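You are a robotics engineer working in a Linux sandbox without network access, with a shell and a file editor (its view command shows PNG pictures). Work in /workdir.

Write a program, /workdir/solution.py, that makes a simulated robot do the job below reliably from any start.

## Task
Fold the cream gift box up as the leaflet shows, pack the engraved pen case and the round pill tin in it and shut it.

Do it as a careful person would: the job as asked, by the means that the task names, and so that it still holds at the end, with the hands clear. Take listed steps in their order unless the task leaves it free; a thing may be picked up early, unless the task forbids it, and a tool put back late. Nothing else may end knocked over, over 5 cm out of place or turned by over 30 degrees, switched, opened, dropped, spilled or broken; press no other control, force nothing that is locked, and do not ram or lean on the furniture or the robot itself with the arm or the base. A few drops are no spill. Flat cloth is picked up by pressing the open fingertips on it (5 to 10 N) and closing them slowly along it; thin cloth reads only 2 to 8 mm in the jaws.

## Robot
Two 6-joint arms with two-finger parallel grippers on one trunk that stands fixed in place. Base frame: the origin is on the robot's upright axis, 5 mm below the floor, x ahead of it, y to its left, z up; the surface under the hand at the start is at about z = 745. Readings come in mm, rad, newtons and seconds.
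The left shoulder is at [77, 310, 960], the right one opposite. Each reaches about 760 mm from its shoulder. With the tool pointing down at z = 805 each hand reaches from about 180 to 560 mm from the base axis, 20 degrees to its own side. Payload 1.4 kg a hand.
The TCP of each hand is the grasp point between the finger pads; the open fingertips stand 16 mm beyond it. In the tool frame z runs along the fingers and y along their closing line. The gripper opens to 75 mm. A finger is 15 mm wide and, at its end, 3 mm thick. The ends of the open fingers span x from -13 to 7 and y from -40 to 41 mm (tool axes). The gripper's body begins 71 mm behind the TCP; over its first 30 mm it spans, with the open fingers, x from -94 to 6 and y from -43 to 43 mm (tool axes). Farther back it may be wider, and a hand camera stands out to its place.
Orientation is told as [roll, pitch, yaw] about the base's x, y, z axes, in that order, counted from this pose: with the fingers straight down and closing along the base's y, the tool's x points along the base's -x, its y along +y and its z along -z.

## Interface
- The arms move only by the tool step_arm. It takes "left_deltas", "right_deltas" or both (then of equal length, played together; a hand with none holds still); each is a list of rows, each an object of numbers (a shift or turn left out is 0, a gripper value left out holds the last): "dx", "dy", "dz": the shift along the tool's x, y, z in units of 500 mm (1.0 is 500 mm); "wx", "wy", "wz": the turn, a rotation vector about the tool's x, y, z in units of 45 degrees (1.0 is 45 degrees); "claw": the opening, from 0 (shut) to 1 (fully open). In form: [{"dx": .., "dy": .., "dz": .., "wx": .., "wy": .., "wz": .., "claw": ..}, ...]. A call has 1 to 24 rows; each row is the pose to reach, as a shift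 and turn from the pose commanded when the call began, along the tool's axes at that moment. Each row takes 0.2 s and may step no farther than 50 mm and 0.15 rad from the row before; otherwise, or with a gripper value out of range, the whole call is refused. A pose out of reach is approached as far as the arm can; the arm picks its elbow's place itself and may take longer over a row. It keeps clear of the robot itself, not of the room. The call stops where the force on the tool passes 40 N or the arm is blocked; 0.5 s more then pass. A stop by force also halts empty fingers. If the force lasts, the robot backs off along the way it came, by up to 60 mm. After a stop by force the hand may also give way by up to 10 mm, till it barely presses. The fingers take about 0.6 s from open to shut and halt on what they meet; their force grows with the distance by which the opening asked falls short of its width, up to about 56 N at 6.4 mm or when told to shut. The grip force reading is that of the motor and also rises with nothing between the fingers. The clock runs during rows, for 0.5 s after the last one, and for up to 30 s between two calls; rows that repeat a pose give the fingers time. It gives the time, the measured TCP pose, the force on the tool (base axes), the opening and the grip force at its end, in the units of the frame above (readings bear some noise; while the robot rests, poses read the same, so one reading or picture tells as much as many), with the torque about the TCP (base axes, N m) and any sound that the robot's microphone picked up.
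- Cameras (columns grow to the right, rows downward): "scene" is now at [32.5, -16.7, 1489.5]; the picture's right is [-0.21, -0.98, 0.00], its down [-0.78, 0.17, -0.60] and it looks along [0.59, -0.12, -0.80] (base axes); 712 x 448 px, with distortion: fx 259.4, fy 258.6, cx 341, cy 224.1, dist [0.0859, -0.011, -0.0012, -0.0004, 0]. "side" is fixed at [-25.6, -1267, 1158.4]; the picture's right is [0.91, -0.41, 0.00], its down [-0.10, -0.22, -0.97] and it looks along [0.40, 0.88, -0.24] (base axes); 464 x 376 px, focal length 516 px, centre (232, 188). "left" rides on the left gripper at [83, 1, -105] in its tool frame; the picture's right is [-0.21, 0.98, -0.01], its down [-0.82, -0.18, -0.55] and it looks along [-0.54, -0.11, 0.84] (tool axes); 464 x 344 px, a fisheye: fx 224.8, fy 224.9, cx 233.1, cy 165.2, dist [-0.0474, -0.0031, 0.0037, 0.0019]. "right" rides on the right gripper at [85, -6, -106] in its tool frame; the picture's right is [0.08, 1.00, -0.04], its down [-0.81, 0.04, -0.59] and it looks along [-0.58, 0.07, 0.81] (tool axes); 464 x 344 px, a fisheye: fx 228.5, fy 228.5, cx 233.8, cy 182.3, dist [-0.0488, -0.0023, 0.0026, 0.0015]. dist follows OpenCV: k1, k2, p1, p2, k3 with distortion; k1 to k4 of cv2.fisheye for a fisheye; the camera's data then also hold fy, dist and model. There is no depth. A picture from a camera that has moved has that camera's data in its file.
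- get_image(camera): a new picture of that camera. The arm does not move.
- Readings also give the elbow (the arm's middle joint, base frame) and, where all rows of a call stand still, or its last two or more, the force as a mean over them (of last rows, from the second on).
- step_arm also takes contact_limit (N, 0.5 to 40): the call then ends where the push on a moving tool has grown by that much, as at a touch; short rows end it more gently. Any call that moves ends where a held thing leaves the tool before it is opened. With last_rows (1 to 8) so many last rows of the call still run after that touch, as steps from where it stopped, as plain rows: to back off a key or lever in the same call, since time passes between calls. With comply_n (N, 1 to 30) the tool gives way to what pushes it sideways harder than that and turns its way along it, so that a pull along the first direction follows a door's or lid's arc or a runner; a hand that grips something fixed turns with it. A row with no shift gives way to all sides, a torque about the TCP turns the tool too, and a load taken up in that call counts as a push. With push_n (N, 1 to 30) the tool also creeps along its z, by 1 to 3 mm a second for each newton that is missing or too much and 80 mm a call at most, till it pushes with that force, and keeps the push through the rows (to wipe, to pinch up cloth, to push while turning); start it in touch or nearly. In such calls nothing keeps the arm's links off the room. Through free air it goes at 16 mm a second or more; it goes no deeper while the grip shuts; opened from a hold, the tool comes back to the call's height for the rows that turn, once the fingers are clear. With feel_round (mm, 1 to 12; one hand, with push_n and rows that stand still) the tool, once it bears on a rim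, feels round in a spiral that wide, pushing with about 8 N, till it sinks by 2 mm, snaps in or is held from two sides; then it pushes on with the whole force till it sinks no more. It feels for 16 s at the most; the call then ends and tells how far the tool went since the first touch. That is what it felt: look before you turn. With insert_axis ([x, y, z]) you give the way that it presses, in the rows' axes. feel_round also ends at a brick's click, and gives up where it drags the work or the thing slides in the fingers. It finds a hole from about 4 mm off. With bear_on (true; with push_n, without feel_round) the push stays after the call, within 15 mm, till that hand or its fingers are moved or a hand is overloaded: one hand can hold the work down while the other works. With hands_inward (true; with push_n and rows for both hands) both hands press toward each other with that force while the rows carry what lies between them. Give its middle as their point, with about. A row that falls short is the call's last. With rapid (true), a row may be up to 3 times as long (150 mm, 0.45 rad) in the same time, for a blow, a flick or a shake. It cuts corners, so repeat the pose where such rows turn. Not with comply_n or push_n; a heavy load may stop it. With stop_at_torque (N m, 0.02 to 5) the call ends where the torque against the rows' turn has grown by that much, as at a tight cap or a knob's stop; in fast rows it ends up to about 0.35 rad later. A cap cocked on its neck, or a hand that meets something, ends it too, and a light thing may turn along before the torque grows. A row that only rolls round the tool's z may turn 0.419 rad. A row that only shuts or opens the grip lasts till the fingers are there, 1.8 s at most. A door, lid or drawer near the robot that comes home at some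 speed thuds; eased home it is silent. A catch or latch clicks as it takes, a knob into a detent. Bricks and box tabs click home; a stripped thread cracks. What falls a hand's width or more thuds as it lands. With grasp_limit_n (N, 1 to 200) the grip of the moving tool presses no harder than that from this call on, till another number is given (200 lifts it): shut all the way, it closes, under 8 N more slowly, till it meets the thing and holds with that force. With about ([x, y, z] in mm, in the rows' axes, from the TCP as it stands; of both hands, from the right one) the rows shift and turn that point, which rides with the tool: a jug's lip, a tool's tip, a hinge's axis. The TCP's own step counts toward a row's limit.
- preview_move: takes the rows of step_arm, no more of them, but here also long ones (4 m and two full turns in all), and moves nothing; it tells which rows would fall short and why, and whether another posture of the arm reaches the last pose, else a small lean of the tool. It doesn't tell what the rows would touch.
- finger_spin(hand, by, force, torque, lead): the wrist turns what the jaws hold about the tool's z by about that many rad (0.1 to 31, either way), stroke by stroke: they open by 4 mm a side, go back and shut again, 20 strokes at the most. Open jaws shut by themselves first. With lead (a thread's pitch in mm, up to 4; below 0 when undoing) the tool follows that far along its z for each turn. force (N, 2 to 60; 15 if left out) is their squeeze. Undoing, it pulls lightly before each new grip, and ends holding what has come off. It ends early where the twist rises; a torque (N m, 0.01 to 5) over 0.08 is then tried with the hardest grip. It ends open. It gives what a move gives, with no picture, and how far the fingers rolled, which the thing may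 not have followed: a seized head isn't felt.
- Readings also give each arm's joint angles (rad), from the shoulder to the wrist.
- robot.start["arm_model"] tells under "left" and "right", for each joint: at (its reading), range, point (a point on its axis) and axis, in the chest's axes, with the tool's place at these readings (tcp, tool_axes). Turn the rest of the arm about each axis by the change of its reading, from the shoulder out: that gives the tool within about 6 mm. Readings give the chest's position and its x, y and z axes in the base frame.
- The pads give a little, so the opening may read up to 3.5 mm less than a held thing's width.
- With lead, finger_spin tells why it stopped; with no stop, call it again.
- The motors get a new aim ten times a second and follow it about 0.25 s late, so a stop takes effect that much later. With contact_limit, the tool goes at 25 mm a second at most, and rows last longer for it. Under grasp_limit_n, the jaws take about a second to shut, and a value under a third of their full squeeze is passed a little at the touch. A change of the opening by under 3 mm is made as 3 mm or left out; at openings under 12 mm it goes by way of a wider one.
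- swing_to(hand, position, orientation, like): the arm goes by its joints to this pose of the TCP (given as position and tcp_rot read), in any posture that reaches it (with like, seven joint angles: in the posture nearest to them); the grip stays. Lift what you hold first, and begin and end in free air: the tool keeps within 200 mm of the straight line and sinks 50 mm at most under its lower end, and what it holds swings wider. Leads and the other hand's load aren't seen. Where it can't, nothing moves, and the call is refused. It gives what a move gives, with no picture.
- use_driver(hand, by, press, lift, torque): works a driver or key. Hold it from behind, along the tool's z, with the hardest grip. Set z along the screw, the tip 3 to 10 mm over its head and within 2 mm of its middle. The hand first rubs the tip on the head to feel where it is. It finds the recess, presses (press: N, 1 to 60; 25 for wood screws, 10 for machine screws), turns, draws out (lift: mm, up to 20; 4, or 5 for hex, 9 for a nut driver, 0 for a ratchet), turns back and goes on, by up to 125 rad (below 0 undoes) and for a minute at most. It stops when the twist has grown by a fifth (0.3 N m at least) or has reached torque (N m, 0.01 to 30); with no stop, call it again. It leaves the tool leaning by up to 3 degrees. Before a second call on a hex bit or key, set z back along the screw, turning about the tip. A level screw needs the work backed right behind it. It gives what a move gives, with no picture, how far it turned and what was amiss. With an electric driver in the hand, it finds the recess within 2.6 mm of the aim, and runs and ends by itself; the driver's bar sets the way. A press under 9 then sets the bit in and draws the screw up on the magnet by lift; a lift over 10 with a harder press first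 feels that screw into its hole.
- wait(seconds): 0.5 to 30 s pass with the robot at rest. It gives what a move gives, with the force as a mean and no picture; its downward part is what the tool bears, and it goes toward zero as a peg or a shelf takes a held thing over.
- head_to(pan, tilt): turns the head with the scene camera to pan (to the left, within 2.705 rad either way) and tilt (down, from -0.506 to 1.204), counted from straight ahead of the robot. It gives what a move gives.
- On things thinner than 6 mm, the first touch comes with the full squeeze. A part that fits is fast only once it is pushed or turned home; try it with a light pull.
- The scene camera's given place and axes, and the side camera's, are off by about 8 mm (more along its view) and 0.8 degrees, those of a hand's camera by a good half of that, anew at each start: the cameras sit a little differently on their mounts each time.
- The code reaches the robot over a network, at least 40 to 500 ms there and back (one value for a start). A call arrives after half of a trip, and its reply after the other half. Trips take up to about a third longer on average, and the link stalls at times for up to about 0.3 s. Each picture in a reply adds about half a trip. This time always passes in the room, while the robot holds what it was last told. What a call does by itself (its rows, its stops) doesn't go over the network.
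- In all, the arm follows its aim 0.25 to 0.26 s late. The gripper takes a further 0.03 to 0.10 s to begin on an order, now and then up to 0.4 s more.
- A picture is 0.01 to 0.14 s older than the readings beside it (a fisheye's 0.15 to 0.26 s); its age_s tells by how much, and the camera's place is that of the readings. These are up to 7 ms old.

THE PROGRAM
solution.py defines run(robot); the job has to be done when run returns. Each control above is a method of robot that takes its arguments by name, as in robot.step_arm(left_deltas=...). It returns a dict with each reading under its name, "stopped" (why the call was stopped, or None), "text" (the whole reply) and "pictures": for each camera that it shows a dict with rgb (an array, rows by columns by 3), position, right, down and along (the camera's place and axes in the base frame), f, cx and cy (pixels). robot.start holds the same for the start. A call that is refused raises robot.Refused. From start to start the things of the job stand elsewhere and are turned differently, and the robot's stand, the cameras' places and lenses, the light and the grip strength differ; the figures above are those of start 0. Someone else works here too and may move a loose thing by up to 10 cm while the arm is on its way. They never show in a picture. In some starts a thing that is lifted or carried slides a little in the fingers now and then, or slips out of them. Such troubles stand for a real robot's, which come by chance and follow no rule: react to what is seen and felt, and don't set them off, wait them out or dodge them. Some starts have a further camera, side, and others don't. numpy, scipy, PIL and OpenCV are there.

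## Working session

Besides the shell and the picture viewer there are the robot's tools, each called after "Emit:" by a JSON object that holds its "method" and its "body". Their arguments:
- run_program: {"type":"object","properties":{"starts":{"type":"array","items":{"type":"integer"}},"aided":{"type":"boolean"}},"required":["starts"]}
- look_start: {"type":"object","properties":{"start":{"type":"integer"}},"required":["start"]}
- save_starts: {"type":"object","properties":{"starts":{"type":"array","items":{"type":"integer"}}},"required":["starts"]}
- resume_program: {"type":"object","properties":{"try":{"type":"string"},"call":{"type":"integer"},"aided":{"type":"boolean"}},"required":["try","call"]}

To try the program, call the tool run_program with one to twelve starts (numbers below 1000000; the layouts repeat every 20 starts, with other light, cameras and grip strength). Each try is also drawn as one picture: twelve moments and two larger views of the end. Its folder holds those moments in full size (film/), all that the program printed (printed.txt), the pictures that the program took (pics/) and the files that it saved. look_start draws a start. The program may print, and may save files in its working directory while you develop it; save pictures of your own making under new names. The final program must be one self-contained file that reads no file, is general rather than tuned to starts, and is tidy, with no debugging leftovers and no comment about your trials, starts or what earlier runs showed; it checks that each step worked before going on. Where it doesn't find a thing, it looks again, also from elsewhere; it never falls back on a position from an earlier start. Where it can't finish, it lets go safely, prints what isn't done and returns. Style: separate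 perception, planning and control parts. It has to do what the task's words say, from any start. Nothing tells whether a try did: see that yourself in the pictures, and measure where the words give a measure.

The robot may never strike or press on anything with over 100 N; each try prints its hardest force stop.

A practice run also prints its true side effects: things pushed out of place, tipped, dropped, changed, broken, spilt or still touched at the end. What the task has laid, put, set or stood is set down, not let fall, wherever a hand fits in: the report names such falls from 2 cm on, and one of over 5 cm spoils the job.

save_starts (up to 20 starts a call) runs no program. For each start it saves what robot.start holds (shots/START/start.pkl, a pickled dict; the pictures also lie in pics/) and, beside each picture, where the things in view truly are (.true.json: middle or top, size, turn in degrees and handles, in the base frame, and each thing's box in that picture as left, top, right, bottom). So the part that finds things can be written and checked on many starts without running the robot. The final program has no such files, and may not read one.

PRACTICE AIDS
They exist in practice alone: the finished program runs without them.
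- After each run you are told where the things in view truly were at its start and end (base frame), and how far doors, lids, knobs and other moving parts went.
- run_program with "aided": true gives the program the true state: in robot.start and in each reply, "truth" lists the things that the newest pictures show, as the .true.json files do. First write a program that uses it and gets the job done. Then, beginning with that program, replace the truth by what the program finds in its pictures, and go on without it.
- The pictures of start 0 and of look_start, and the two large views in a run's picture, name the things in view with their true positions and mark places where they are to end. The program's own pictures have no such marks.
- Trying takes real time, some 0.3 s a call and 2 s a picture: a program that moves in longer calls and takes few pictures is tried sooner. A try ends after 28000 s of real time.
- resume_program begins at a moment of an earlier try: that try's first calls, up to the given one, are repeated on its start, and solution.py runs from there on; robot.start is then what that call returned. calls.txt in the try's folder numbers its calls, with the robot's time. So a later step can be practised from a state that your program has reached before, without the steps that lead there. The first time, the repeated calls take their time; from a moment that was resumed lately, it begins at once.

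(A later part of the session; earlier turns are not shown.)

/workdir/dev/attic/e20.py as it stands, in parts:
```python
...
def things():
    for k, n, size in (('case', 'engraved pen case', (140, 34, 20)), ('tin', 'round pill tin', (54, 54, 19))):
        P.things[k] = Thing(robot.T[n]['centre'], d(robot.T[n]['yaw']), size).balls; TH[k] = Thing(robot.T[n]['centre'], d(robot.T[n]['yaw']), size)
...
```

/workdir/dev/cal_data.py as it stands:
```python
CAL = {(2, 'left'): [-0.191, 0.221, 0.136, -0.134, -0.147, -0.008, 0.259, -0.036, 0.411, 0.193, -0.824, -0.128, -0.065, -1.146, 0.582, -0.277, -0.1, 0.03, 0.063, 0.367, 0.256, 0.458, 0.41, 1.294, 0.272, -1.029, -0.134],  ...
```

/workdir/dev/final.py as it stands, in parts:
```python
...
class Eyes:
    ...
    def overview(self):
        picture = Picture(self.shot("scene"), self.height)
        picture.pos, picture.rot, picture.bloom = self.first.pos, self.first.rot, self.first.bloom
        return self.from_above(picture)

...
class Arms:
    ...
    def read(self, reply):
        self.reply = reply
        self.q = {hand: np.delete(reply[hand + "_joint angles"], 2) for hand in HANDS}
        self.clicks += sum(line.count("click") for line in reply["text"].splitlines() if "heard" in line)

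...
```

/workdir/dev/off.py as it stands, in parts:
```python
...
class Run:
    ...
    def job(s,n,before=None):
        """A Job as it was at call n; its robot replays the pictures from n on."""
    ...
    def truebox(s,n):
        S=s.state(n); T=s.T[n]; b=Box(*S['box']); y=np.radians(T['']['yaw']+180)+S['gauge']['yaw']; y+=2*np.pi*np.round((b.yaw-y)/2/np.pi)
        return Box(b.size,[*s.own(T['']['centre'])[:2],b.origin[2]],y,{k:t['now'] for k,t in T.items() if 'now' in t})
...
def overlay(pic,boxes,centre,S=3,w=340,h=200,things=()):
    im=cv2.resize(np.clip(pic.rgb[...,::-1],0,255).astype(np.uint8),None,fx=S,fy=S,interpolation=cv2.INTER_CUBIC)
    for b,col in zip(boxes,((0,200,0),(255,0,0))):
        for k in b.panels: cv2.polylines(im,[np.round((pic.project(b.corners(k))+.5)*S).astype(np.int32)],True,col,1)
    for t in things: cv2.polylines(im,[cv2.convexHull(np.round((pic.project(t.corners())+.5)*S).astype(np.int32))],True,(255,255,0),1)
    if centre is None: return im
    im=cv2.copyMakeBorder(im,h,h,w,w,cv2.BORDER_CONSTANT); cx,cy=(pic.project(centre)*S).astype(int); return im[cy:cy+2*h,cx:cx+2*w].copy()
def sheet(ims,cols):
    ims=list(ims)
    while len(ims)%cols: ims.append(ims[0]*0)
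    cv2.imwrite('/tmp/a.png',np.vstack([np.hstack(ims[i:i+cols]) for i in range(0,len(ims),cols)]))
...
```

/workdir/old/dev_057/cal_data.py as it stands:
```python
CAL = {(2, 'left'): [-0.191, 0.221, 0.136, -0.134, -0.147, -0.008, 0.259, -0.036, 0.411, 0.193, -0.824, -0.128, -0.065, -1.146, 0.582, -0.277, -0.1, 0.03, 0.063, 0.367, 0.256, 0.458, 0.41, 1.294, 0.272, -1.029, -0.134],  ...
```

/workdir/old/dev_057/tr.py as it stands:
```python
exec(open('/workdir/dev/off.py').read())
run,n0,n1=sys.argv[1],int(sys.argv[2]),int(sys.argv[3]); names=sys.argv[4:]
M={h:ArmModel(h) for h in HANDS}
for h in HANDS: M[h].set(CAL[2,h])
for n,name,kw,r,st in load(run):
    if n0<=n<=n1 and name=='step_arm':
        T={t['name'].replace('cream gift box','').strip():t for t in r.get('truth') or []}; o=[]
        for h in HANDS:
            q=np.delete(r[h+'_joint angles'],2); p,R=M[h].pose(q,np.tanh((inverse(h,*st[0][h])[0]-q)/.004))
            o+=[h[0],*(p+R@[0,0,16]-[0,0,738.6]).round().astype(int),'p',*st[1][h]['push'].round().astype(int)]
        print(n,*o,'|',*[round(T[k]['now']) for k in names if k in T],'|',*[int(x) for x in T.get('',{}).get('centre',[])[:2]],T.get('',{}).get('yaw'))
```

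```bash
cd /workdir/dev && cat job.py lab.py off.py tr.py out
```

```text
# ======================================================================================
# The job
# ======================================================================================

class Job:
    """Takes the leaflet's steps in their order and looks after each whether it worked."""

    def __init__(self, robot):
        self.world, self.arms = World(), Arms(robot)
        self.eyes = Eyes(robot, self.arms, self.world)
        self.planner = Planner(self.arms.models, self.world)
        self.hands = Hands(self.arms, self.planner, self.world)
        self.stages = {"finding the blank and the things": self.survey,
                       "raising the sides": self.raise_sides,
                       "turning the ears in": self.turn_ears,
                       "rolling the front wall in": self.lock_front,
                       "folding the lid's wings and flap": self.fold_lid,
                       "packing the pen case and the pill tin": self.pack,
                       "shutting the lid": self.shut}

    def angle(self, name):
        return self.world.box.angles[name]

    @staticmethod
    def until(done, tries, complaint, enough=None):
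        """Counts tries until something is done; after the last one, it has to be good enough at least."""
        for attempt in range(tries):
            if done():
                return
            yield attempt
        if not (enough or done)():
            raise Failed(complaint)

    def carry_out(self, strokes, perform, expected):
        try:
            self.hands.hover(strokes[-1])
            if self.eyes.box_moved():
                self.hands.park(strokes[-1].hand)
                expected = self.world.box
            else:
                perform(*strokes)
        except Stopped:
            self.hands.let_go()
        self.eyes.track(expected)

    def do(self, step, perform, outcome, attempt):
        strokes = self.arrange(step, min(4 * attempt, 12))
        self.carry_out(strokes, perform, self.world.box.folded(outcome))

    def arrange(self, step, vary=0):
        """The strokes for a step; the box is first moved to a better place if that is needed."""
        for wanted in (5, 2, 0, 0):
            strokes, margin = self.planner.choose(step(self.world.box), vary)
            if margin > wanted or not self.make_room(step, max(margin + 2, 0)):
                break
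        else:
            strokes = self.planner.choose(step(self.world.box), vary)[0]
        if not strokes:
            raise Failed("there is no room for the hands")
        return strokes

    def make_room(self, step, wanted):
        move = self.planner.rearrangement(step, wanted)
        if move is None:
            return False
        goal, transport, taken = move
        for name in THINGS:
            for attempt in self.until(lambda: not in_the_way(self.world.things[name], self.world.box, taken), 5, f"the {name} is in the way"):
                self.move_thing(name, self.planner.spare_spots(name, taken), attempt)
        strokes = self.planner.choose(transport(goal, self.world.box))[0]
        if strokes:
            self.carry_out(strokes, self.hands.drag if transport is to_drag else self.hands.pinch, goal)
        return True

    def find_thing(self, name, near=None):
        if (near and self.eyes.find_thing(name, near=near)) or self.eyes.find_thing(name):
            return
        self.world.things.pop(name, None)
        for hand, aim in self.planner.lookouts():
            self.hands.go(hand, aim)
            found = self.eyes.find_thing(name, hand)
            self.hands.park(hand)
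            if found:
                return
        raise Failed(f"the {name} is nowhere to be seen")

    def move_thing(self, name, goals, attempt):
        """Takes a thing, after a close look at it, to the first of the goals that can be reached."""
        expected = None
        try:
            stroke = self.planner.thing_move(name, goals, 3 * attempt)
            self.hands.hover(stroke)
            if self.eyes.find_thing(name, stroke.hand, self.world.things[name]) or attempt > 1:
                stroke = stroke.redrawn(self.world.things[name])
                self.hands.hover(stroke)
                self.hands.move_thing(stroke)
                expected = stroke.goal
            self.hands.park(stroke.hand)
        except Stopped:
            self.hands.let_go()
        self.find_thing(name, expected)
        self.eyes.track(self.world.box)

    def survey(self):
        self.hands.let_go()
        for _ in self.until(lambda: not self.world.doubt, 4, "the blank is not seen clearly"):
            if self.eyes.find_blank():
                views = [view for hand in HANDS for view in self.look_round(hand)]
                if not self.eyes.box_moved():
                    self.eyes.learn(views)
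        self.arms.aim = {hand: self.arms.at(hand) for hand in HANDS}
        for name in THINGS:
            self.find_thing(name)

    def look_round(self, hand):
        for aim in self.planner.viewpoints(hand, 14):
            try:
                self.hands.go(hand, aim)
                self.arms.move({hand: aim}, rest=1)
                yield self.eyes.through(hand)
            except Stopped:
                self.hands.let_go()
        self.hands.park(hand)

    def lift_edge(self, name):
        """Brings a flat panel's edge off the table, far enough for a finger to get under it."""
        for attempt in self.until(lambda: self.world.box.lift(name) > 7.5, 12, f"the {name} stays flat"):
            self.do(partial(to_lift_edge, name), self.hands.roll, {name: 14}, attempt)

    def raise_sides(self):
        def room(name):
            lifted = self.world.box.folded({name: 14})
            return min(self.planner.choose(to_lift_edge(name, self.world.box))[1], self.planner.choose(to_raise_side(name, lifted))[1])

        for name in sorted(SIDES, key=room, reverse=True):
            for attempt in self.until(lambda: self.angle(name) > 70, 5, f"the {name} doesn't stand", lambda: self.angle(name) > 58):
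                self.lift_edge(name)
                self.do(partial(to_raise_side, name), self.hands.hook, {name: 82}, attempt)

    def turn_ears(self):
        for name in EARS:
            for attempt in self.until(lambda: self.angle(name) > 80, 4, f"the {name} doesn't stay in", lambda: self.angle(name) > 70):
                self.do(partial(to_turn_ear, name, 157 + 10 * (self.angle(name) > 65)), self.hands.pinch, {name: 90}, attempt)

    def lock_front(self):
        def locked():
            return self.angle("front") > 80 and self.world.box.slope("inner") > 230

        for attempt in self.until(locked, 10, "the front wall doesn't lock"):
            if self.angle("front") < 22:
                self.lift_edge("inner")
                self.do(to_raise_front, self.hands.pinch, dict(zip(FRONT, (46, 1, 10))), attempt)
            elif self.world.box.slope("inner") < 85:
                self.do(to_crease_top, self.hands.pinch, dict(zip(FRONT, (40, 50, 10))), attempt // 3)
            else:
                self.do(to_curl_inner, self.hands.curl, {**dict(zip(FRONT, (89, 81, 98))), **dict.fromkeys(SIDES, 89)}, attempt // 3)

    def fold_lid(self):
        for attempt in self.until(lambda: self.world.box.slope("lid") > 9, 4, "the back wall doesn't come up"):
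            for name in (*WINGS, "flap"):
                self.lift_edge(name)
            self.do(to_raise_back, self.hands.pinch, {"back": 20}, attempt)
        for name, most, rest in ((WINGS[0], 154, 95), (WINGS[1], 154, 95), ("flap", 100, 55)):
            for attempt in self.until(lambda: self.angle(name) > rest - 11, 4, f"the {name} doesn't stay up", lambda: self.angle(name) > rest - 17):
                self.do(partial(to_fold_on_lid, name, most + 6 * attempt), self.hands.hook, {name: rest}, attempt)

    def pack(self):
        self.arrange(to_shut)
        for name in [*THINGS] * 2:
            self.find_thing(name)
            for attempt in self.until(lambda: packed(self.world.things[name], self.world.box), 6, f"the {name} is not in the box"):
                self.move_thing(name, [seat(name, self.world.box)], attempt)

    def shut(self):
        def is_shut():
            return self.world.box.slope("lid") > 174 and self.angle("flap") > 78

        for attempt in self.until(is_shut, 4, "the lid doesn't stay shut"):
            self.do(to_shut, self.hands.shut, {"back": 90, "lid": 91, "flap": 89}, attempt)


def run(robot):
    job = Job(robot)
    remaining = list(job.stages)
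    try:
        while remaining:
            job.stages[remaining[0]]()
            remaining.pop(0)
    except (Failed, Stopped, robot.Refused) as trouble:
        job.hands.let_go()
        print(f"Stopped because {trouble}. Not done: {'; '.join(remaining)}.")
    else:
        print("The box is folded, packed and shut.")


import pickle, time, builtins, traceback, zlib
np.set_printoptions(precision=1, suppress=True, linewidth=200)
SHORT = {'lid flap':'flap','right front ear':'front ear-','left front ear':'front ear+','right back ear':'back ear-','left back ear':'back ear+','left lid wing':'wing+','right lid wing':'wing-','lid':'lid','inner wall':'inner','wall top':'top','front wall':'front','back wall':'back','left side':'side+','right side':'side-','engraved pen case':'pen case','round pill tin':'pill tin'}
def nick(k): return k.replace('ront ear', 'e').replace('ack ear', 'e').replace('side', 's').replace('wing', 'w')
def log(*a, end='\n'):
    with open('out.txt', 'a') as f: builtins.print(*a, file=f, end=end)
class Rec:
    def __init__(s, robot):
        s.r = robot; s.start = robot.start; s.Refused = robot.Refused; s.n = globals().get('RESUME_N', 0); s.T = {}; s.f = open('log.pkl', 'wb'); s.state = lambda: None; s.peak = {}
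        s.note('start', {}, dict(robot.start, truth=globals().get('RESUME_T', robot.start.get('truth'))))
    def note(s, name, kw, r):
        for t in r.get('truth') or []:
            k = t['name'].replace('cream gift box', '').strip(); k = SHORT.get(k, k); s.T[k] = dict(t, n=s.n)
            if 'now' in t: s.peak[k] = max(s.peak.get(k, 0), t['now'])
        for l in r.get('text', '').split('\n'):
            if 'heard' in l: log(f'({l.strip()[:30]} #{s.n})', end=' ')
        pickle.dump((s.n, name, kw, r, s.state()), s.f); s.f.flush()
    def __getattr__(s, name):
        def f(**kw):
            r = getattr(s.r, name)(**kw); s.n += 1; s.note(name, kw, r); return r
        return f
def label(step): return (step.func.__name__[3:7] + ':' + nick(step.args[0])) if hasattr(step, 'func') else step.__name__[3:]
def wrap(cls, name, after=None, before=None):
    f = getattr(cls, name)
    def g(*a, **k):
        if before: before(*a, **k)
        r = f(*a, **k)
        if after: after(r, *a, **k)
        return r
    setattr(cls, name, g)
def snapshot():
    w, A, E = J.world, J.arms, J.eyes; b = w.box
    S = dict(box=(b.size, b.origin, b.yaw, b.angles), table=vars(w.table), things={k: (t.size, t.centre, t.yaw) for k, t in w.things.items()}, scores={h: A.models[h].scores for h in HANDS},
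             cam=(E.first.pos, E.first.rot, E.first.bloom), sent={h: vars(a) for h, a in A.sent.items()}, aim={h: vars(a) for h, a in A.aim.items()}, drive=A.drive, gauge=G, stage=STAGE[0], clicks=A.clicks)
    with open('states.pkl', 'ab') as f: pickle.dump((R.n, S), f)
def restore():
    S = pickle.loads(zlib.decompress(RESUME)); w, A, E = J.world, J.arms, J.eyes
    w.box = Box(*S['box']); w.table = Table.__new__(Table); vars(w.table).update(S['table']); w.things = {k: Thing(*t) for k, t in S['things'].items()}; w.doubt = 0
    for h in HANDS: A.models[h].set(S['scores'][h]); A.sent[h] = Aim(**S['sent'][h]); A.aim[h] = Aim(**S['aim'][h])
    A.drive, A.clicks = S['drive'], S['clicks']; G.update(S['gauge']); E.first = World(); E.first.pos, E.first.rot, E.first.bloom = S['cam']; E.height, E.rim = w.box.origin[2], Rim(w.box)
    for k in list(J.stages)[:max(S['stage'], 1)]: del J.stages[k]
G = {'seen': {}}; STAGE = [0]
def own(c): return turn(EZ, G['yaw']) @ (np.array(c) - G['true']) + G['mine']
def tracked(r, E, expected):
    b, T = J.world.box, R.T; o = []
    for k, a in b.angles.items():
        t = T.get(k, {}).get('now', a); old = G['seen'].get(k, (0, 0))
        if abs(t - old[0]) > 3 or abs(a - old[1]) > 4 or abs(expected.angles[k] - old[1]) > 8:
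            o.append(f"{nick(k)}={t:.0f}" + (f"^{R.peak[k]:.0f}" if R.peak.get(k, 0) > t + 8 else '') + (f"~{a:.0f}" if abs(a - t) > 3 else '')); G['seen'][k] = t, a
    if '' in T and np.linalg.norm((b.origin - own(T['']['centre']))[:2]) > 2.5: o.append(f"poserr{(b.origin - own(T['']['centre']))[:2]}")
    if np.linalg.norm(b.origin - expected.origin) > 8 or abs(b.yaw - expected.yaw) > .05: o.append('at %.0f,%.0f,%.0f' % (*b.origin[:2], np.degrees(b.yaw)))
    m = misfit(G.pop('view'), b)
    if m.sum() > 5: o.append(f'misfit{m}')
    R.peak.clear(); log('->', *o, f'#{R.n}'); snapshot()
def adopted(r, E, b):
    T = R.T.get('')
    if T: G.update(true=np.array(T['centre']), mine=b.origin, yaw=(b.yaw - np.radians(T['yaw'])) % (2 * np.pi) - np.pi)
def found(r, E, name, hand=None, near=None):
    t, T = J.world.things.get(name), R.T.get(name)
    e = (t.centre - own(T['centre']))[:2].round() if t and T else t and t.centre[:2].round()
    log(f"see {name[-4:].strip()}{'/' + hand[0] if hand else ''}", e if r else 'NO', end=' ')
def stopped(s, *a): Exception.__init__(s, *a); log(f'STOP#{R.n}({str(a[0])[:45]})', end=' ')
Stopped.__init__ = stopped
wrap(Eyes, 'track', tracked); wrap(Eyes, 'adopt', adopted); wrap(Eyes, 'find_thing', found)
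wrap(Eyes, 'box_view', lambda r, E: G.update(view=r))
wrap(Eyes, 'box_moved', lambda r, E: (lambda m: m > 5 and log(f'MOVED? {m:.0f}', end=' '))(misfit(G.pop('view'), J.world.box)[0]))
_cal = calibrate
def calibrate(box, scene, views):
    b, sh = _cal(box, scene, views)
    log(*(('cal', b.size, b.origin, round(np.degrees(b.yaw)), ''.join(str(min(int(x * 10), 9)) for x in sh), f'#{R.n}') if views else (f'{sh[0]:.2f}',)), end=' '); return b, sh
wrap(Job, 'survey', lambda r, s: (log(), snapshot()))
wrap(Job, 'arrange', lambda r, s, step, vary=0: log(label(step), r[0].hand[0] + '/'.join(f'{x.margin:.0f}' for x in r), end=' '))
wrap(Planner, 'rearrangement', lambda r, s, step, w: log(f"[{label(step)}>{'none' if r is None else ('drag' if r[1] is to_drag else '') + '%.0f,%.0f,%.0f' % (*r[0].origin[:2], np.degrees(r[0].yaw))}]", end=' '))
wrap(Planner, 'thing_move', lambda r, s, name, goals, v: log(f'<{name}>%.0f,%.0f>' % tuple(r.goal.centre[:2]), end=' '))
def made(r, job, robot):
    global J; J = job
    R.state = lambda: dict(sent={h: vars(a) for h, a in J.arms.sent.items()}, aim={h: vars(a) for h, a in J.arms.aim.items()}, drive=dict(J.arms.drive))
    for i, (k, f) in enumerate(list(job.stages.items())): job.stages[k] = lambda f=f, i=i: (STAGE.__setitem__(0, i), f())
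    if 'RESUME' in globals(): restore()
    if 'tweak' in globals(): tweak(job)
wrap(Job, '__init__', made)
_run = run
def print(*a): log(*[str(x).split('Not done')[0] for x in a], f't={J.arms.reply["time"]:.0f} cpu={time.process_time():.0f}')
def run(robot):
    global R; R = Rec(robot)
    try: _run(R)
    except Exception: log(traceback.format_exc()[-900:])
import pickle,glob,json,os,sys,time,zlib
os.environ['OMP_NUM_THREADS']=os.environ['OPENBLAS_NUM_THREADS']='1'
exec(open('/workdir/dev/final.py').read())
np.set_printoptions(precision=1,suppress=True,linewidth=200)
SHORT = {'lid flap':'flap','right front ear':'front ear-','left front ear':'front ear+','right back ear':'back ear-','left back ear':'back ear+','left lid wing':'wing+','right lid wing':'wing-','lid':'lid','inner wall':'inner','wall top':'top','front wall':'front','back wall':'back','left side':'side+','right side':'side-','engraved pen case':'pen case','round pill tin':'pill tin'}
def nick(k): return k.replace('ront ear', 'e').replace('ack ear', 'e').replace('side', 's').replace('wing', 'w')
def I(v): return ','.join(str(int(round(x))) for x in np.ravel(v))
def items(f):
    with open(f,'rb') as f:
        while True:
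            try: yield pickle.load(f)
            except (EOFError,pickle.UnpicklingError): return
class Run:
    def __init__(s,name):
        s.dir=sorted(glob.glob('/workdir/runs/'+name.replace(':','_start')))[0]; s.L={}; s.T={}; T={}; s.last={}
        for e in items(s.dir+'/log.pkl'):
            s.L[e[0]]=e
            for t in e[3].get('truth') or []:
                k=t['name'].replace('cream gift box','').strip(); T[SHORT.get(k,k)]=dict(t,n=e[0])
            if 'left_position' in e[3]: last=e[3]
            s.T[e[0]]=dict(T); s.last[e[0]]=last
        s.S=dict(items(s.dir+'/states.pkl')) if os.path.exists(s.dir+'/states.pkl') else {}
    def state(s,n): return s.S[max([k for k in s.S if k<=n] or [min(s.S)])]
    def job(s,n,before=None):
        """A Job as it was at call n; its robot replays the pictures from n on."""
        S=s.state(n if before is None else before); run=s
        class Rb:
            start=s.last[n]; k=n; Refused=KeyError
            def get_image(r,camera): return run.L[min(k for k,e in run.L.items() if k>=r.k and e[1]=='get_image' and e[2]['camera']==camera)][3]
            def head_to(r,**k): pass
            wait=head_to
        J=Job(Rb()); w,A,E=J.world,J.arms,J.eyes; st=s.L[n][4] or S
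        w.box=Box(*S['box']); w.table=Table.__new__(Table); vars(w.table).update(S['table']); w.things={k:Thing(*t) for k,t in S['things'].items()}; w.doubt=0
        for h in HANDS: A.models[h].set(S['scores'][h]); A.sent[h]=Aim(**st['sent'][h]); A.aim[h]=Aim(**st['aim'][h])
        A.drive=st['drive']; E.first=World(); E.first.pos,E.first.rot,E.first.bloom=S['cam']; E.height,E.rim=w.box.origin[2],Rim(w.box)
        return J
    def own(s,c):
        G=s.state(0)['gauge']; return turn(EZ,G['yaw'])@(np.array(c)-G['true'])+G['mine']
    def truebox(s,n):
        S=s.state(n); T=s.T[n]; b=Box(*S['box']); y=np.radians(T['']['yaw']+180)+S['gauge']['yaw']; y+=2*np.pi*np.round((b.yaw-y)/2/np.pi)
        return Box(b.size,[*s.own(T['']['centre'])[:2],b.origin[2]],y,{k:t['now'] for k,t in T.items() if 'now' in t})
def felt(A,h):
    J=levers(h,A.q[h],TIP); w=1/(A.FRICTION*JOINT_STIFFNESS); strain=inverse(h,A.sent[h].pos,A.sent[h].rot)[0]-A.q[h]
    return np.linalg.lstsq(J*w[:,None],(strain-A.drive[h]*A.FRICTION+A.DROOP)*JOINT_STIFFNESS*w,rcond=None)[0]
def overlay(pic,boxes,centre,S=3,w=340,h=200,things=()):
    im=cv2.resize(np.clip(pic.rgb[...,::-1],0,255).astype(np.uint8),None,fx=S,fy=S,interpolation=cv2.INTER_CUBIC)
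    for b,col in zip(boxes,((0,200,0),(255,0,0))):
        for k in b.panels: cv2.polylines(im,[np.round((pic.project(b.corners(k))+.5)*S).astype(np.int32)],True,col,1)
    for t in things: cv2.polylines(im,[cv2.convexHull(np.round((pic.project(t.corners())+.5)*S).astype(np.int32))],True,(255,255,0),1)
    if centre is None: return im
    im=cv2.copyMakeBorder(im,h,h,w,w,cv2.BORDER_CONSTANT); cx,cy=(pic.project(centre)*S).astype(int); return im[cy:cy+2*h,cx:cx+2*w].copy()
def sheet(ims,cols):
    ims=list(ims)
    while len(ims)%cols: ims.append(ims[0]*0)
    cv2.imwrite('/tmp/a.png',np.vstack([np.hstack(ims[i:i+cols]) for i in range(0,len(ims),cols)]))
def why(P,ss,n=3):
    ok=sorted([s for s in ss if P.rate(s,-150)],key=lambda s:-s.margin)
    for s in ok[:n]:
        print(s.hand,round(s.margin),round(s.cost,1),'reach,furn,things,box:',end='')
        for a,b in s.keys:
            q,sp=P.models[s.hand].joints(a); B=arm_balls(s.hand,q,a); print('  ',I([leeway(q,sp),P.off_furniture(B),P.off_things(B,s.touch),P.off_box(B,b,s.touch)]),end='')
        print()
"""tr.py run:start from to hands names: per call, true angles and tip (box frame) / error / push / gap."""
exec(open('/workdir/dev/off.py').read())
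R=Run(sys.argv[1]); a,b=int(sys.argv[2]),int(sys.argv[3]); names=sys.argv[5:]; box=R.job(a).world.box
for n in range(a,b+1):
    if n not in R.L or R.L[n][1]!='step_arm': continue
    A=R.job(n).arms; T={nick(k):t for k,t in R.T[n].items()}; o=[n,I([T[k]['now'] for k in names if k in T and 'now' in T[k]])]
    if 'box' in names: o+=['b'+I((R.own(T['']['centre'])-box.origin)@box.rot)+'/%d'%T['']['tilt']]
    for k in ('pen case','pill tin'):
        if k[-4:].strip() in names and k in T: o+=[I((R.own(T[k]['centre'])-box.origin)@box.rot)+'/%d,%d'%(T[k]['yaw'],T[k]['tilt'])]
    for h in HANDS:
        if h[0] in sys.argv[4]: o+=['|',I((A.at(h).tip-box.origin)@box.rot),'e'+I((A.at(h).tip-A.aim[h].tip)@box.rot),'f'+I(felt(A,h)@box.rot),'g%.0f'%A.gap(h)]
    print(*o,R.L[n][3]['stopped'] or '')
for r in $(bash /workdir/dev/last ${1:-1}); do echo "== $(basename $r)"; sed -E 's/ +/ /g; s/\.0?([], ])/\1/g; s/\[ /[/g' $r/out.txt; done
```

```bash
cd /workdir/dev && bash out 4; cat last; cat sim.py
```

```text
== 058_start2
0.93 0.54 cal [196.7 163.6 46.7] [376.8 115.4 739.5] 12 99396687799699677767877998777 #103 see case [9 -2] see tin [-3 2] 
lift:s+ l25 -> s+=16^37 #123
rais:s+ l25/25 -> s+=83^140 #157
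lift:s- l19 -> s-=13^37 #175
rais:s- r12/25 -> s-=94^160~66 fe-=-40^0~0 be-=-40^0~0 misfit[0.8 7.5] #206
rais:s- r25/20 -> s-=95^159~66 misfit[0.5 7.7] #232
rais:s- r25/25 -> s-=95^159~65 misfit[0.9 7.6] #262
rais:s- r25/25 -> s-=95^160~75 misfit[0 9] #293
turn:fe+ l25/25 -> fe+=90^156~94 misfit[0 8.6] #310
[turn:fe->406,101,2] STOP#316(the card is not between the fingers) -> at 380,116,13 misfit[0 9] #323
[turn:fe->395,113,-1] -> misfit[0.1 7.6] #334
turn:fe- l25/25 STOP#342(the card is not between the fingers) -> fe-=-43^0~112 misfit[0 7.8] #352
[turn:be+>332,85,8] -> #363
turn:be+ r20/25 -> be+=90^156 #381
[turn:be->383,97,5] -> misfit[0.2 7.8] #392
turn:be- l19/25 STOP#400(the card is not between the fingers) -> be-=-43^0~2 misfit[0.2 8.1] #410
turn:be- l19/25 STOP#418(the card is not between the fingers) -> be-=-43^0~2 misfit[0.2 7.9] #428
turn:be- l19/25 STOP#436(the card is not between the fingers) -> be-=-43^0~2 misfit[0.3 7 ] #446
turn:be- l19/25 STOP#454(the card is not between the fingers) -> s-=93~71 be-=-43^0~2 misfit[0.3 7.2] #464
Stopped because the back ear- doesn't stay in t=1274 cpu=55
== 058_start5
0.98 0.56 cal [192.5 176 52 ] [491.7 115.2 742.5] 2 95869898998566798569698986897 #100 see case [8 -2] see tin [-2 1] 
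lift:s- l25 -> s-=11^32 #119
rais:s- r25/25 -> s-=96^161~70 fe-=-45^0~0 be-=-45^0~0 misfit[0 7.5] #158
rais:s- r25/25 -> s-=96^161~71 misfit[0 7.4] #198
[lift:s+>396,91,-2] STOP#204(the card is not between the fingers) -> s-=97~64 at 494,114,3 misfit[0 7.2] #211
[lift:s+>384,88,-2] STOP#217(the card is not between the fingers) -> at 495,114,3 misfit[0.1 7.2] #224
[lift:s+>388,95,-5] STOP#230(the card is not between the fingers) -> at 496,114,3 misfit[0 7.3] #237
[lift:s+>392,87,-2] STOP#243(the card is not between the fingers) -> at 497,114,3 misfit[0 7] #250
Stopped because there is no room for the hands t=550 cpu=31
== 058_start7
0.95 0.45 cal [180.7 164.4 54.1] [363.2 173.1 745.1] -8 99676767878867998967989798789 #101 see case [4 -1] see tin [587 -882] 
lift:s+ l25 -> s+=13^38 #120
[rais:s+>drag301,150,7] -> at 331,159,-2 #129
[rais:s+>drag330,161,13] -> at 335,161,3 #138
rais:s+ l24/8 -> s+=91^153 fe+=-25^0~96 be+=-28^0~0 misfit[5.9 6.4] #174
[lift:s->384,149,3] MOVED? 6 -> misfit[6 5.2] #186
lift:s- l10 MOVED? 7 -> s-=14^38 misfit[5.9 5.2] #204
[rais:s->417,131,-9] MOVED? 6 -> misfit[5.2 5.4] #215
rais:s- l24/13 -> s-=92^155~79 fe-=-27^0~0 be-=-33^0~0 misfit[5 10] #253
turn:fe- l25/25 MOVED? 6 -> s-=88~79 fe-=90^158~-1 misfit[5.1 5.7] #270
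turn:fe- l25/25 MOVED? 6 STOP#277(the card is not between the fingers) -> fe-=90~-1 misfit[5.2 5.6] #286
turn:fe- l25/25 MOVED? 6 STOP#293(the card is not between the fingers) -> fe-=90 misfit[5.2 5.6] #302
[turn:be+>400,165,-21] MOVED? 5 -> misfit[5.8 6.2] #312
turn:be+ l25/13 MOVED? 6 STOP#321(the card is not between the fingers) -> be+=-28^0~0 misfit[5.6 5.9] #332
turn:be+ l25/15 MOVED? 6 STOP#341(the card is not between the fingers) -> be+=-28^0~0 misfit[5.8 5.6] #352
turn:be+ l25/16 MOVED? 6 STOP#361(the card is not between the fingers) -> be+=-28^0~6 misfit[5 8.1] #372
turn:be+ l25/18 STOP#381(the card is not between the fingers) -> be+=-28^0~0 misfit[5.8 5.9] #392
Stopped because the back ear+ doesn't stay in t=1021 cpu=60
== 058_start17
0.56 0.77 cal [207.2 168.4 53.5] [427.5 104.1 736.9] 204 75567764974756655866889687957 #100 see case [3 -5] see tin [1 -3] 
lift:s+ l25 -> s+=14^36 #119
rais:s+ r24/25 -> s+=91^153~67 fe+=-22^0~0 be+=-28^0~0 misfit[0 8.9] #153
rais:s+ r25/25 -> s+=96^161~78 fe+=-45^0~0 be+=-45^0~0 misfit[0 6.1] #192
lift:s- l16 -> s-=15^36 misfit[0 6.2] #210
rais:s- l6/25 -> s+=96~65 s-=85^144 fe-=-10^0~0 be-=-7~0 misfit[1.2 5.6] #245
turn:fe+ r25/25 STOP#253(the card is not between the fingers) -> fe+=-45^0~6 misfit[0.9 5.8] #263
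turn:fe+ r25/25 STOP#271(the card is not between the fingers) -> fe+=-45^0~6 misfit[0.9 6 ] #281
turn:fe+ r25/25 STOP#289(the card is not between the fingers) -> fe+=-45^0~7 misfit[1 5.6] #299
turn:fe+ r25/25 STOP#307(the card is not between the fingers) -> fe+=-45^0~6 misfit[1 5.6] #317
Stopped because the front ear+ doesn't stay in t=684 cpu=23
#!/bin/bash
ls -d /workdir/runs/* | sort -V | tail -${1:-1}
"""The job with ideal eyes on a kinematic stand-in: tests the planning chain."""
import sys,os,pickle,time
os.environ['OMP_NUM_THREADS']=os.environ['OPENBLAS_NUM_THREADS']='1'
exec(open('/workdir/dev/final.py').read())
np.set_printoptions(precision=1,suppress=True,linewidth=200)
LAY=pickle.load(open('/workdir/dev/layouts2.pkl','rb'))
class Dry:
    class Refused(Exception): pass
    def __init__(s,n):
        s.start=pickle.load(open(f'/workdir/shots/{n}/start.pkl','rb'))
        s.cmd={h:(np.array(s.start[h+'_position']),from_rpy(s.start[h+'_tcp_rot'])) for h in HANDS}; s.gap={h:75 for h in HANDS}; s.n=0; s.t=0; s.least=3
    def reply(s):
        r=dict(s.start,pictures={},time=s.t); s.n+=1
        for h in HANDS: r[h+'_joint angles']=list(np.insert(inverse(h,*s.cmd[h])[0],2,0)); r[h+'_finger_gap']=max(s.gap[h],s.least)
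        return r
    def step_arm(s,**kw):
        if 'grasp_limit_n' in kw: s.least=44 if kw['grasp_limit_n']==30 else 3
        for h in HANDS:
            rows=kw.get(h+'_deltas')
            if not rows: continue
            assert 1<=len(rows)<=24; p0,R0=s.cmd[h]; n=len(rows)
            for w in rows:
                p=p0+R0@[w.get(k,0)*500 for k in('dx','dy','dz')]; R=R0@from_rotvec(np.array([w.get(k,0) for k in('wx','wy','wz')])*np.pi/4)
                assert np.linalg.norm(p-s.cmd[h][0])<=50 and np.trace(R.T@s.cmd[h][1])>=1+2*np.cos(.15)
                assert 0<=w['claw']<=1; s.gap[h]=75*w['claw']; s.cmd[h]=(p,R)
        s.t+=n*.2+.7
        return s.reply()
    def swing_to(s,hand,position,orientation): s.cmd[hand]=(np.array(position),from_rpy(orientation)); return s.reply()
def world_of(w,n):
    l=LAY[n]; w.box=Box(l['size'],l['origin'],l['yaw']); w.table=Table.__new__(Table); w.table.outline,w.table.leaflet=l['table'],l['leaflet']
    w.things={k:THINGS[k].placed([*c[:2],l['origin'][2]],np.radians(y)) for k,(c,y) in l['things'].items()}
class Eyes:
    def __init__(s,robot,arms,world): s.world=world
    def find_blank(s): world_of(s.world,N); return True
    def through(s,h): return h
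    def box_moved(s): return False
    def learn(s,v): s.world.doubt=0; print(f'views{len(v)}' if len(v)<28 else '',end='')
    def track(s,e): s.world.box=e
    def find_thing(s,name,hand=None,near=None):
        if near: s.world.things[name]=near
        return True
Arms.at=lambda s,h: s.aim[h].relaxed().moved(getattr(s,'lead',0)) if hasattr(s,'aim') else s.models[h].aim(s.q[h],75)
Hands.follow=lambda s,w,l:(s.braced(w.hand,[w.aims[1]]+[w.key(x,4) for x in w.shapes[::8]]),4)[1]
def label(step): return (step.func.__name__[3:7]+':'+step.args[0].replace('ront ear','e').replace('ack ear','e').replace('ide','').replace('ing','')) if hasattr(step,'func') else step.__name__[3:]
def wrap(cls,name,after):
    f=getattr(cls,name)
    def g(*a,**k): r=f(*a,**k); after(r,*a); return r
    setattr(cls,name,g)
_arr=Job.arrange
def arr(s,step,vary=0):
    global STEP; STEP=step; r=_arr(s,step,vary); m=min(x.margin for x in r)
    if m<5: print(f'{label(step)}={m:.0f}',end=' ',flush=True)
    return r
Job.arrange=arr
wrap(Planner,'rearrangement',lambda r,s,step,w: print(f"[{label(step)}>{'none' if r is None else ('drag' if r[1] is to_drag else '')+'%.0f,%.0f,%.0f'%(*r[0].origin[:2],np.degrees(r[0].yaw))}]",end=' ',flush=True))
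wrap(Planner,'thing_move',lambda r,s,name,goals,v: len(goals)>1 and print(f'<{name}>%.0f,%.0f>'%tuple(r.goal.centre[:2]),end=' '))
_init=Job.__init__
def init(s,r): global J; _init(s,r); J=s
Job.__init__=init
if __name__=='__main__':
  for N in map(int,sys.argv[1:]):
    t=time.time(); print(f'{N}:',end=' '); r=Dry(N); run(r); print(f'   {label(STEP)} {r.n} calls {r.t:.0f} s, cpu {time.time()-t:.0f}',flush=True)
```

```bash
cd /workdir/dev && python tr.py 058:2 136 153 l s+ fe+ | cut -c1-100; echo; python tr.py 058:2 186 201 r s- fe- | cut -c1-100; echo; python tr.py 058:17 225 240 l s- fe- | cut -c1-100
```

```text
136 35,0 | 109,18,25 e3,-2,-9 f-14,3,6 g50 
137 42,0 | 106,18,29 e2,-2,-7 f-14,3,7 g50 
138 47,0 | 103,17,32 e2,-3,-7 f-14,2,7 g50 
139 58,0 | 96,17,37 e0,-3,-4 f-13,2,6 g50 
140 76,0 | 83,15,42 e-5,-5,-3 f-12,2,6 g50 
141 110,0 | 64,16,40 e-9,-4,-9 f-12,4,5 g50 
142 136,-3 | 52,16,31 e0,-4,-9 f-10,4,-1 g50 
143 139,-9 | 53,16,26 e11,-4,0 f-7,3,-7 g50 
144 140,-11 | 55,16,24 e15,-4,3 f-6,2,-9 g50 
145 140,-12 | 57,16,22 e17,-4,2 f-6,3,-9 g50 
146 140,-12 | 58,17,19 e19,-3,1 f-7,3,-10 g50 
147 140,-12 | 59,17,18 e20,-3,-1 f-7,3,-10 g50 
148 140,-12 | 60,16,16 e21,-4,-2 f-8,4,-9 g50 
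149 139,-11 | 62,17,16 e23,-3,-3 f-8,4,-10 g50 
150 139,-11 | 62,16,16 e22,-4,-3 f-8,5,-9 g50 
151 139,-10 | 62,16,16 e22,-4,-3 f-8,5,-9 g50 
152 83,-1 | 84,24,90 e1,4,-2 f0,0,1 g50 
153 83,-1 | 83,285,371 e1,0,2 f1,0,-2 g50 

186 40,0 | -105,-58,27 e-2,-8,-7 f8,2,-1 g51 
187 49,0 | -99,-58,33 e0,-8,-3 f9,3,-2 g51 
188 63,0 | -91,-57,40 e0,-7,-2 f9,5,-4 g51 
189 79,0 | -79,-58,44 e2,-8,-1 f9,5,-4 g51 
190 87,0 | -72,-59,42 e-5,-9,-3 f10,6,-8 g51 
191 100,0 | -64,-59,40 e-4,-9,-3 f11,6,-9 g51 
192 117,0 | -55,-59,36 e-3,-9,-3 f9,4,-9 g51 
193 136,-2 | -46,-58,30 e-1,-8,-2 f6,3,-9 g51 
194 141,-12 | -44,-59,26 e-5,-9,5 f9,7,-17 g50 
195 145,-24 | -43,-58,23 e-6,-8,8 f10,9,-21 g50 
196 148,-30 | -42,-59,22 e-4,-9,6 f10,8,-22 g50 
197 150,-41 | -41,-58,21 e-3,-8,6 f9,8,-21 g50 
198 159,-71 | -39,-58,17 e-2,-8,1 f6,5,-17 g50 
199 160,-75 | -38,-59,16 e-1,-9,1 f6,5,-18 g50 
200 94,-40 | -82,-48,91 e1,2,1 f-1,-1,0 g50 
201 94,-40 | -12,-426,308 e72,83,-58 f-1,0,1 g50 

225 65,0 | -97,-47,47 e3,3,-5 f9,-2,3 g50 
226 77,0 | -91,-47,50 e-3,3,-6 f11,-3,3 g50 
227 97,0 | -78,-47,51 e3,3,-6 f11,-4,3 g50 
228 128,0 | -61,-47,44 e6,3,-10 f9,-5,1 g50 
229 136,-3 | -57,-47,39 e-8,3,-2 f7,-4,-2 g50 
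230 139,-9 | -55,-47,36 e-9,3,0 f7,-4,-4 g49 
231 141,-13 | -54,-47,35 e-11,3,3 f6,-2,-7 g49 
232 142,-16 | -54,-47,32 e-11,3,2 f7,-3,-8 g49 
233 144,-20 | -55,-47,31 e-14,3,5 f6,-2,-10 g49 
234 144,-20 | -54,-47,30 e-13,3,3 f6,-2,-11 g49 
235 144,-21 | -55,-47,29 e-15,3,5 f6,-3,-12 g49 
236 144,-21 | -56,-46,28 e-15,4,5 f6,-3,-14 g49 
237 144,-22 | -56,-47,28 e-15,3,4 f6,-3,-13 g49 
238 144,-22 | -57,-46,28 e-16,4,5 f6,-3,-14 g49 
239 85,-10 | -91,-50,100 e0,0,-1 f0,-1,1 g50 
240 85,-10 | -111,-240,331 e-10,43,-41 f1,0,1 g50 
```

```bash
cd /workdir/dev && cat > /tmp/v.py <<'E'
exec(open('/workdir/dev/off.py').read())
ims=[]
for r,n in (('058:7',101),('058:7',174),('058:7',270),('058:2',206)):
    R=Run(r); n=max(k for k in R.L if k<=n+2 and R.L[k][1]=='get_image' and R.L[k][2]['camera']=='scene' and (k<=n or n==101)); J=R.job(n); v=J.eyes.overview(); tb=R.truebox(n)
    ims.append(overlay(v.picture,[tb,J.world.box],tb.origin+[-40,-40,0],3,400,230,J.world.things.values()))
sheet(ims,2)
E
python /tmp/v.py
```

```text
(no output)
```

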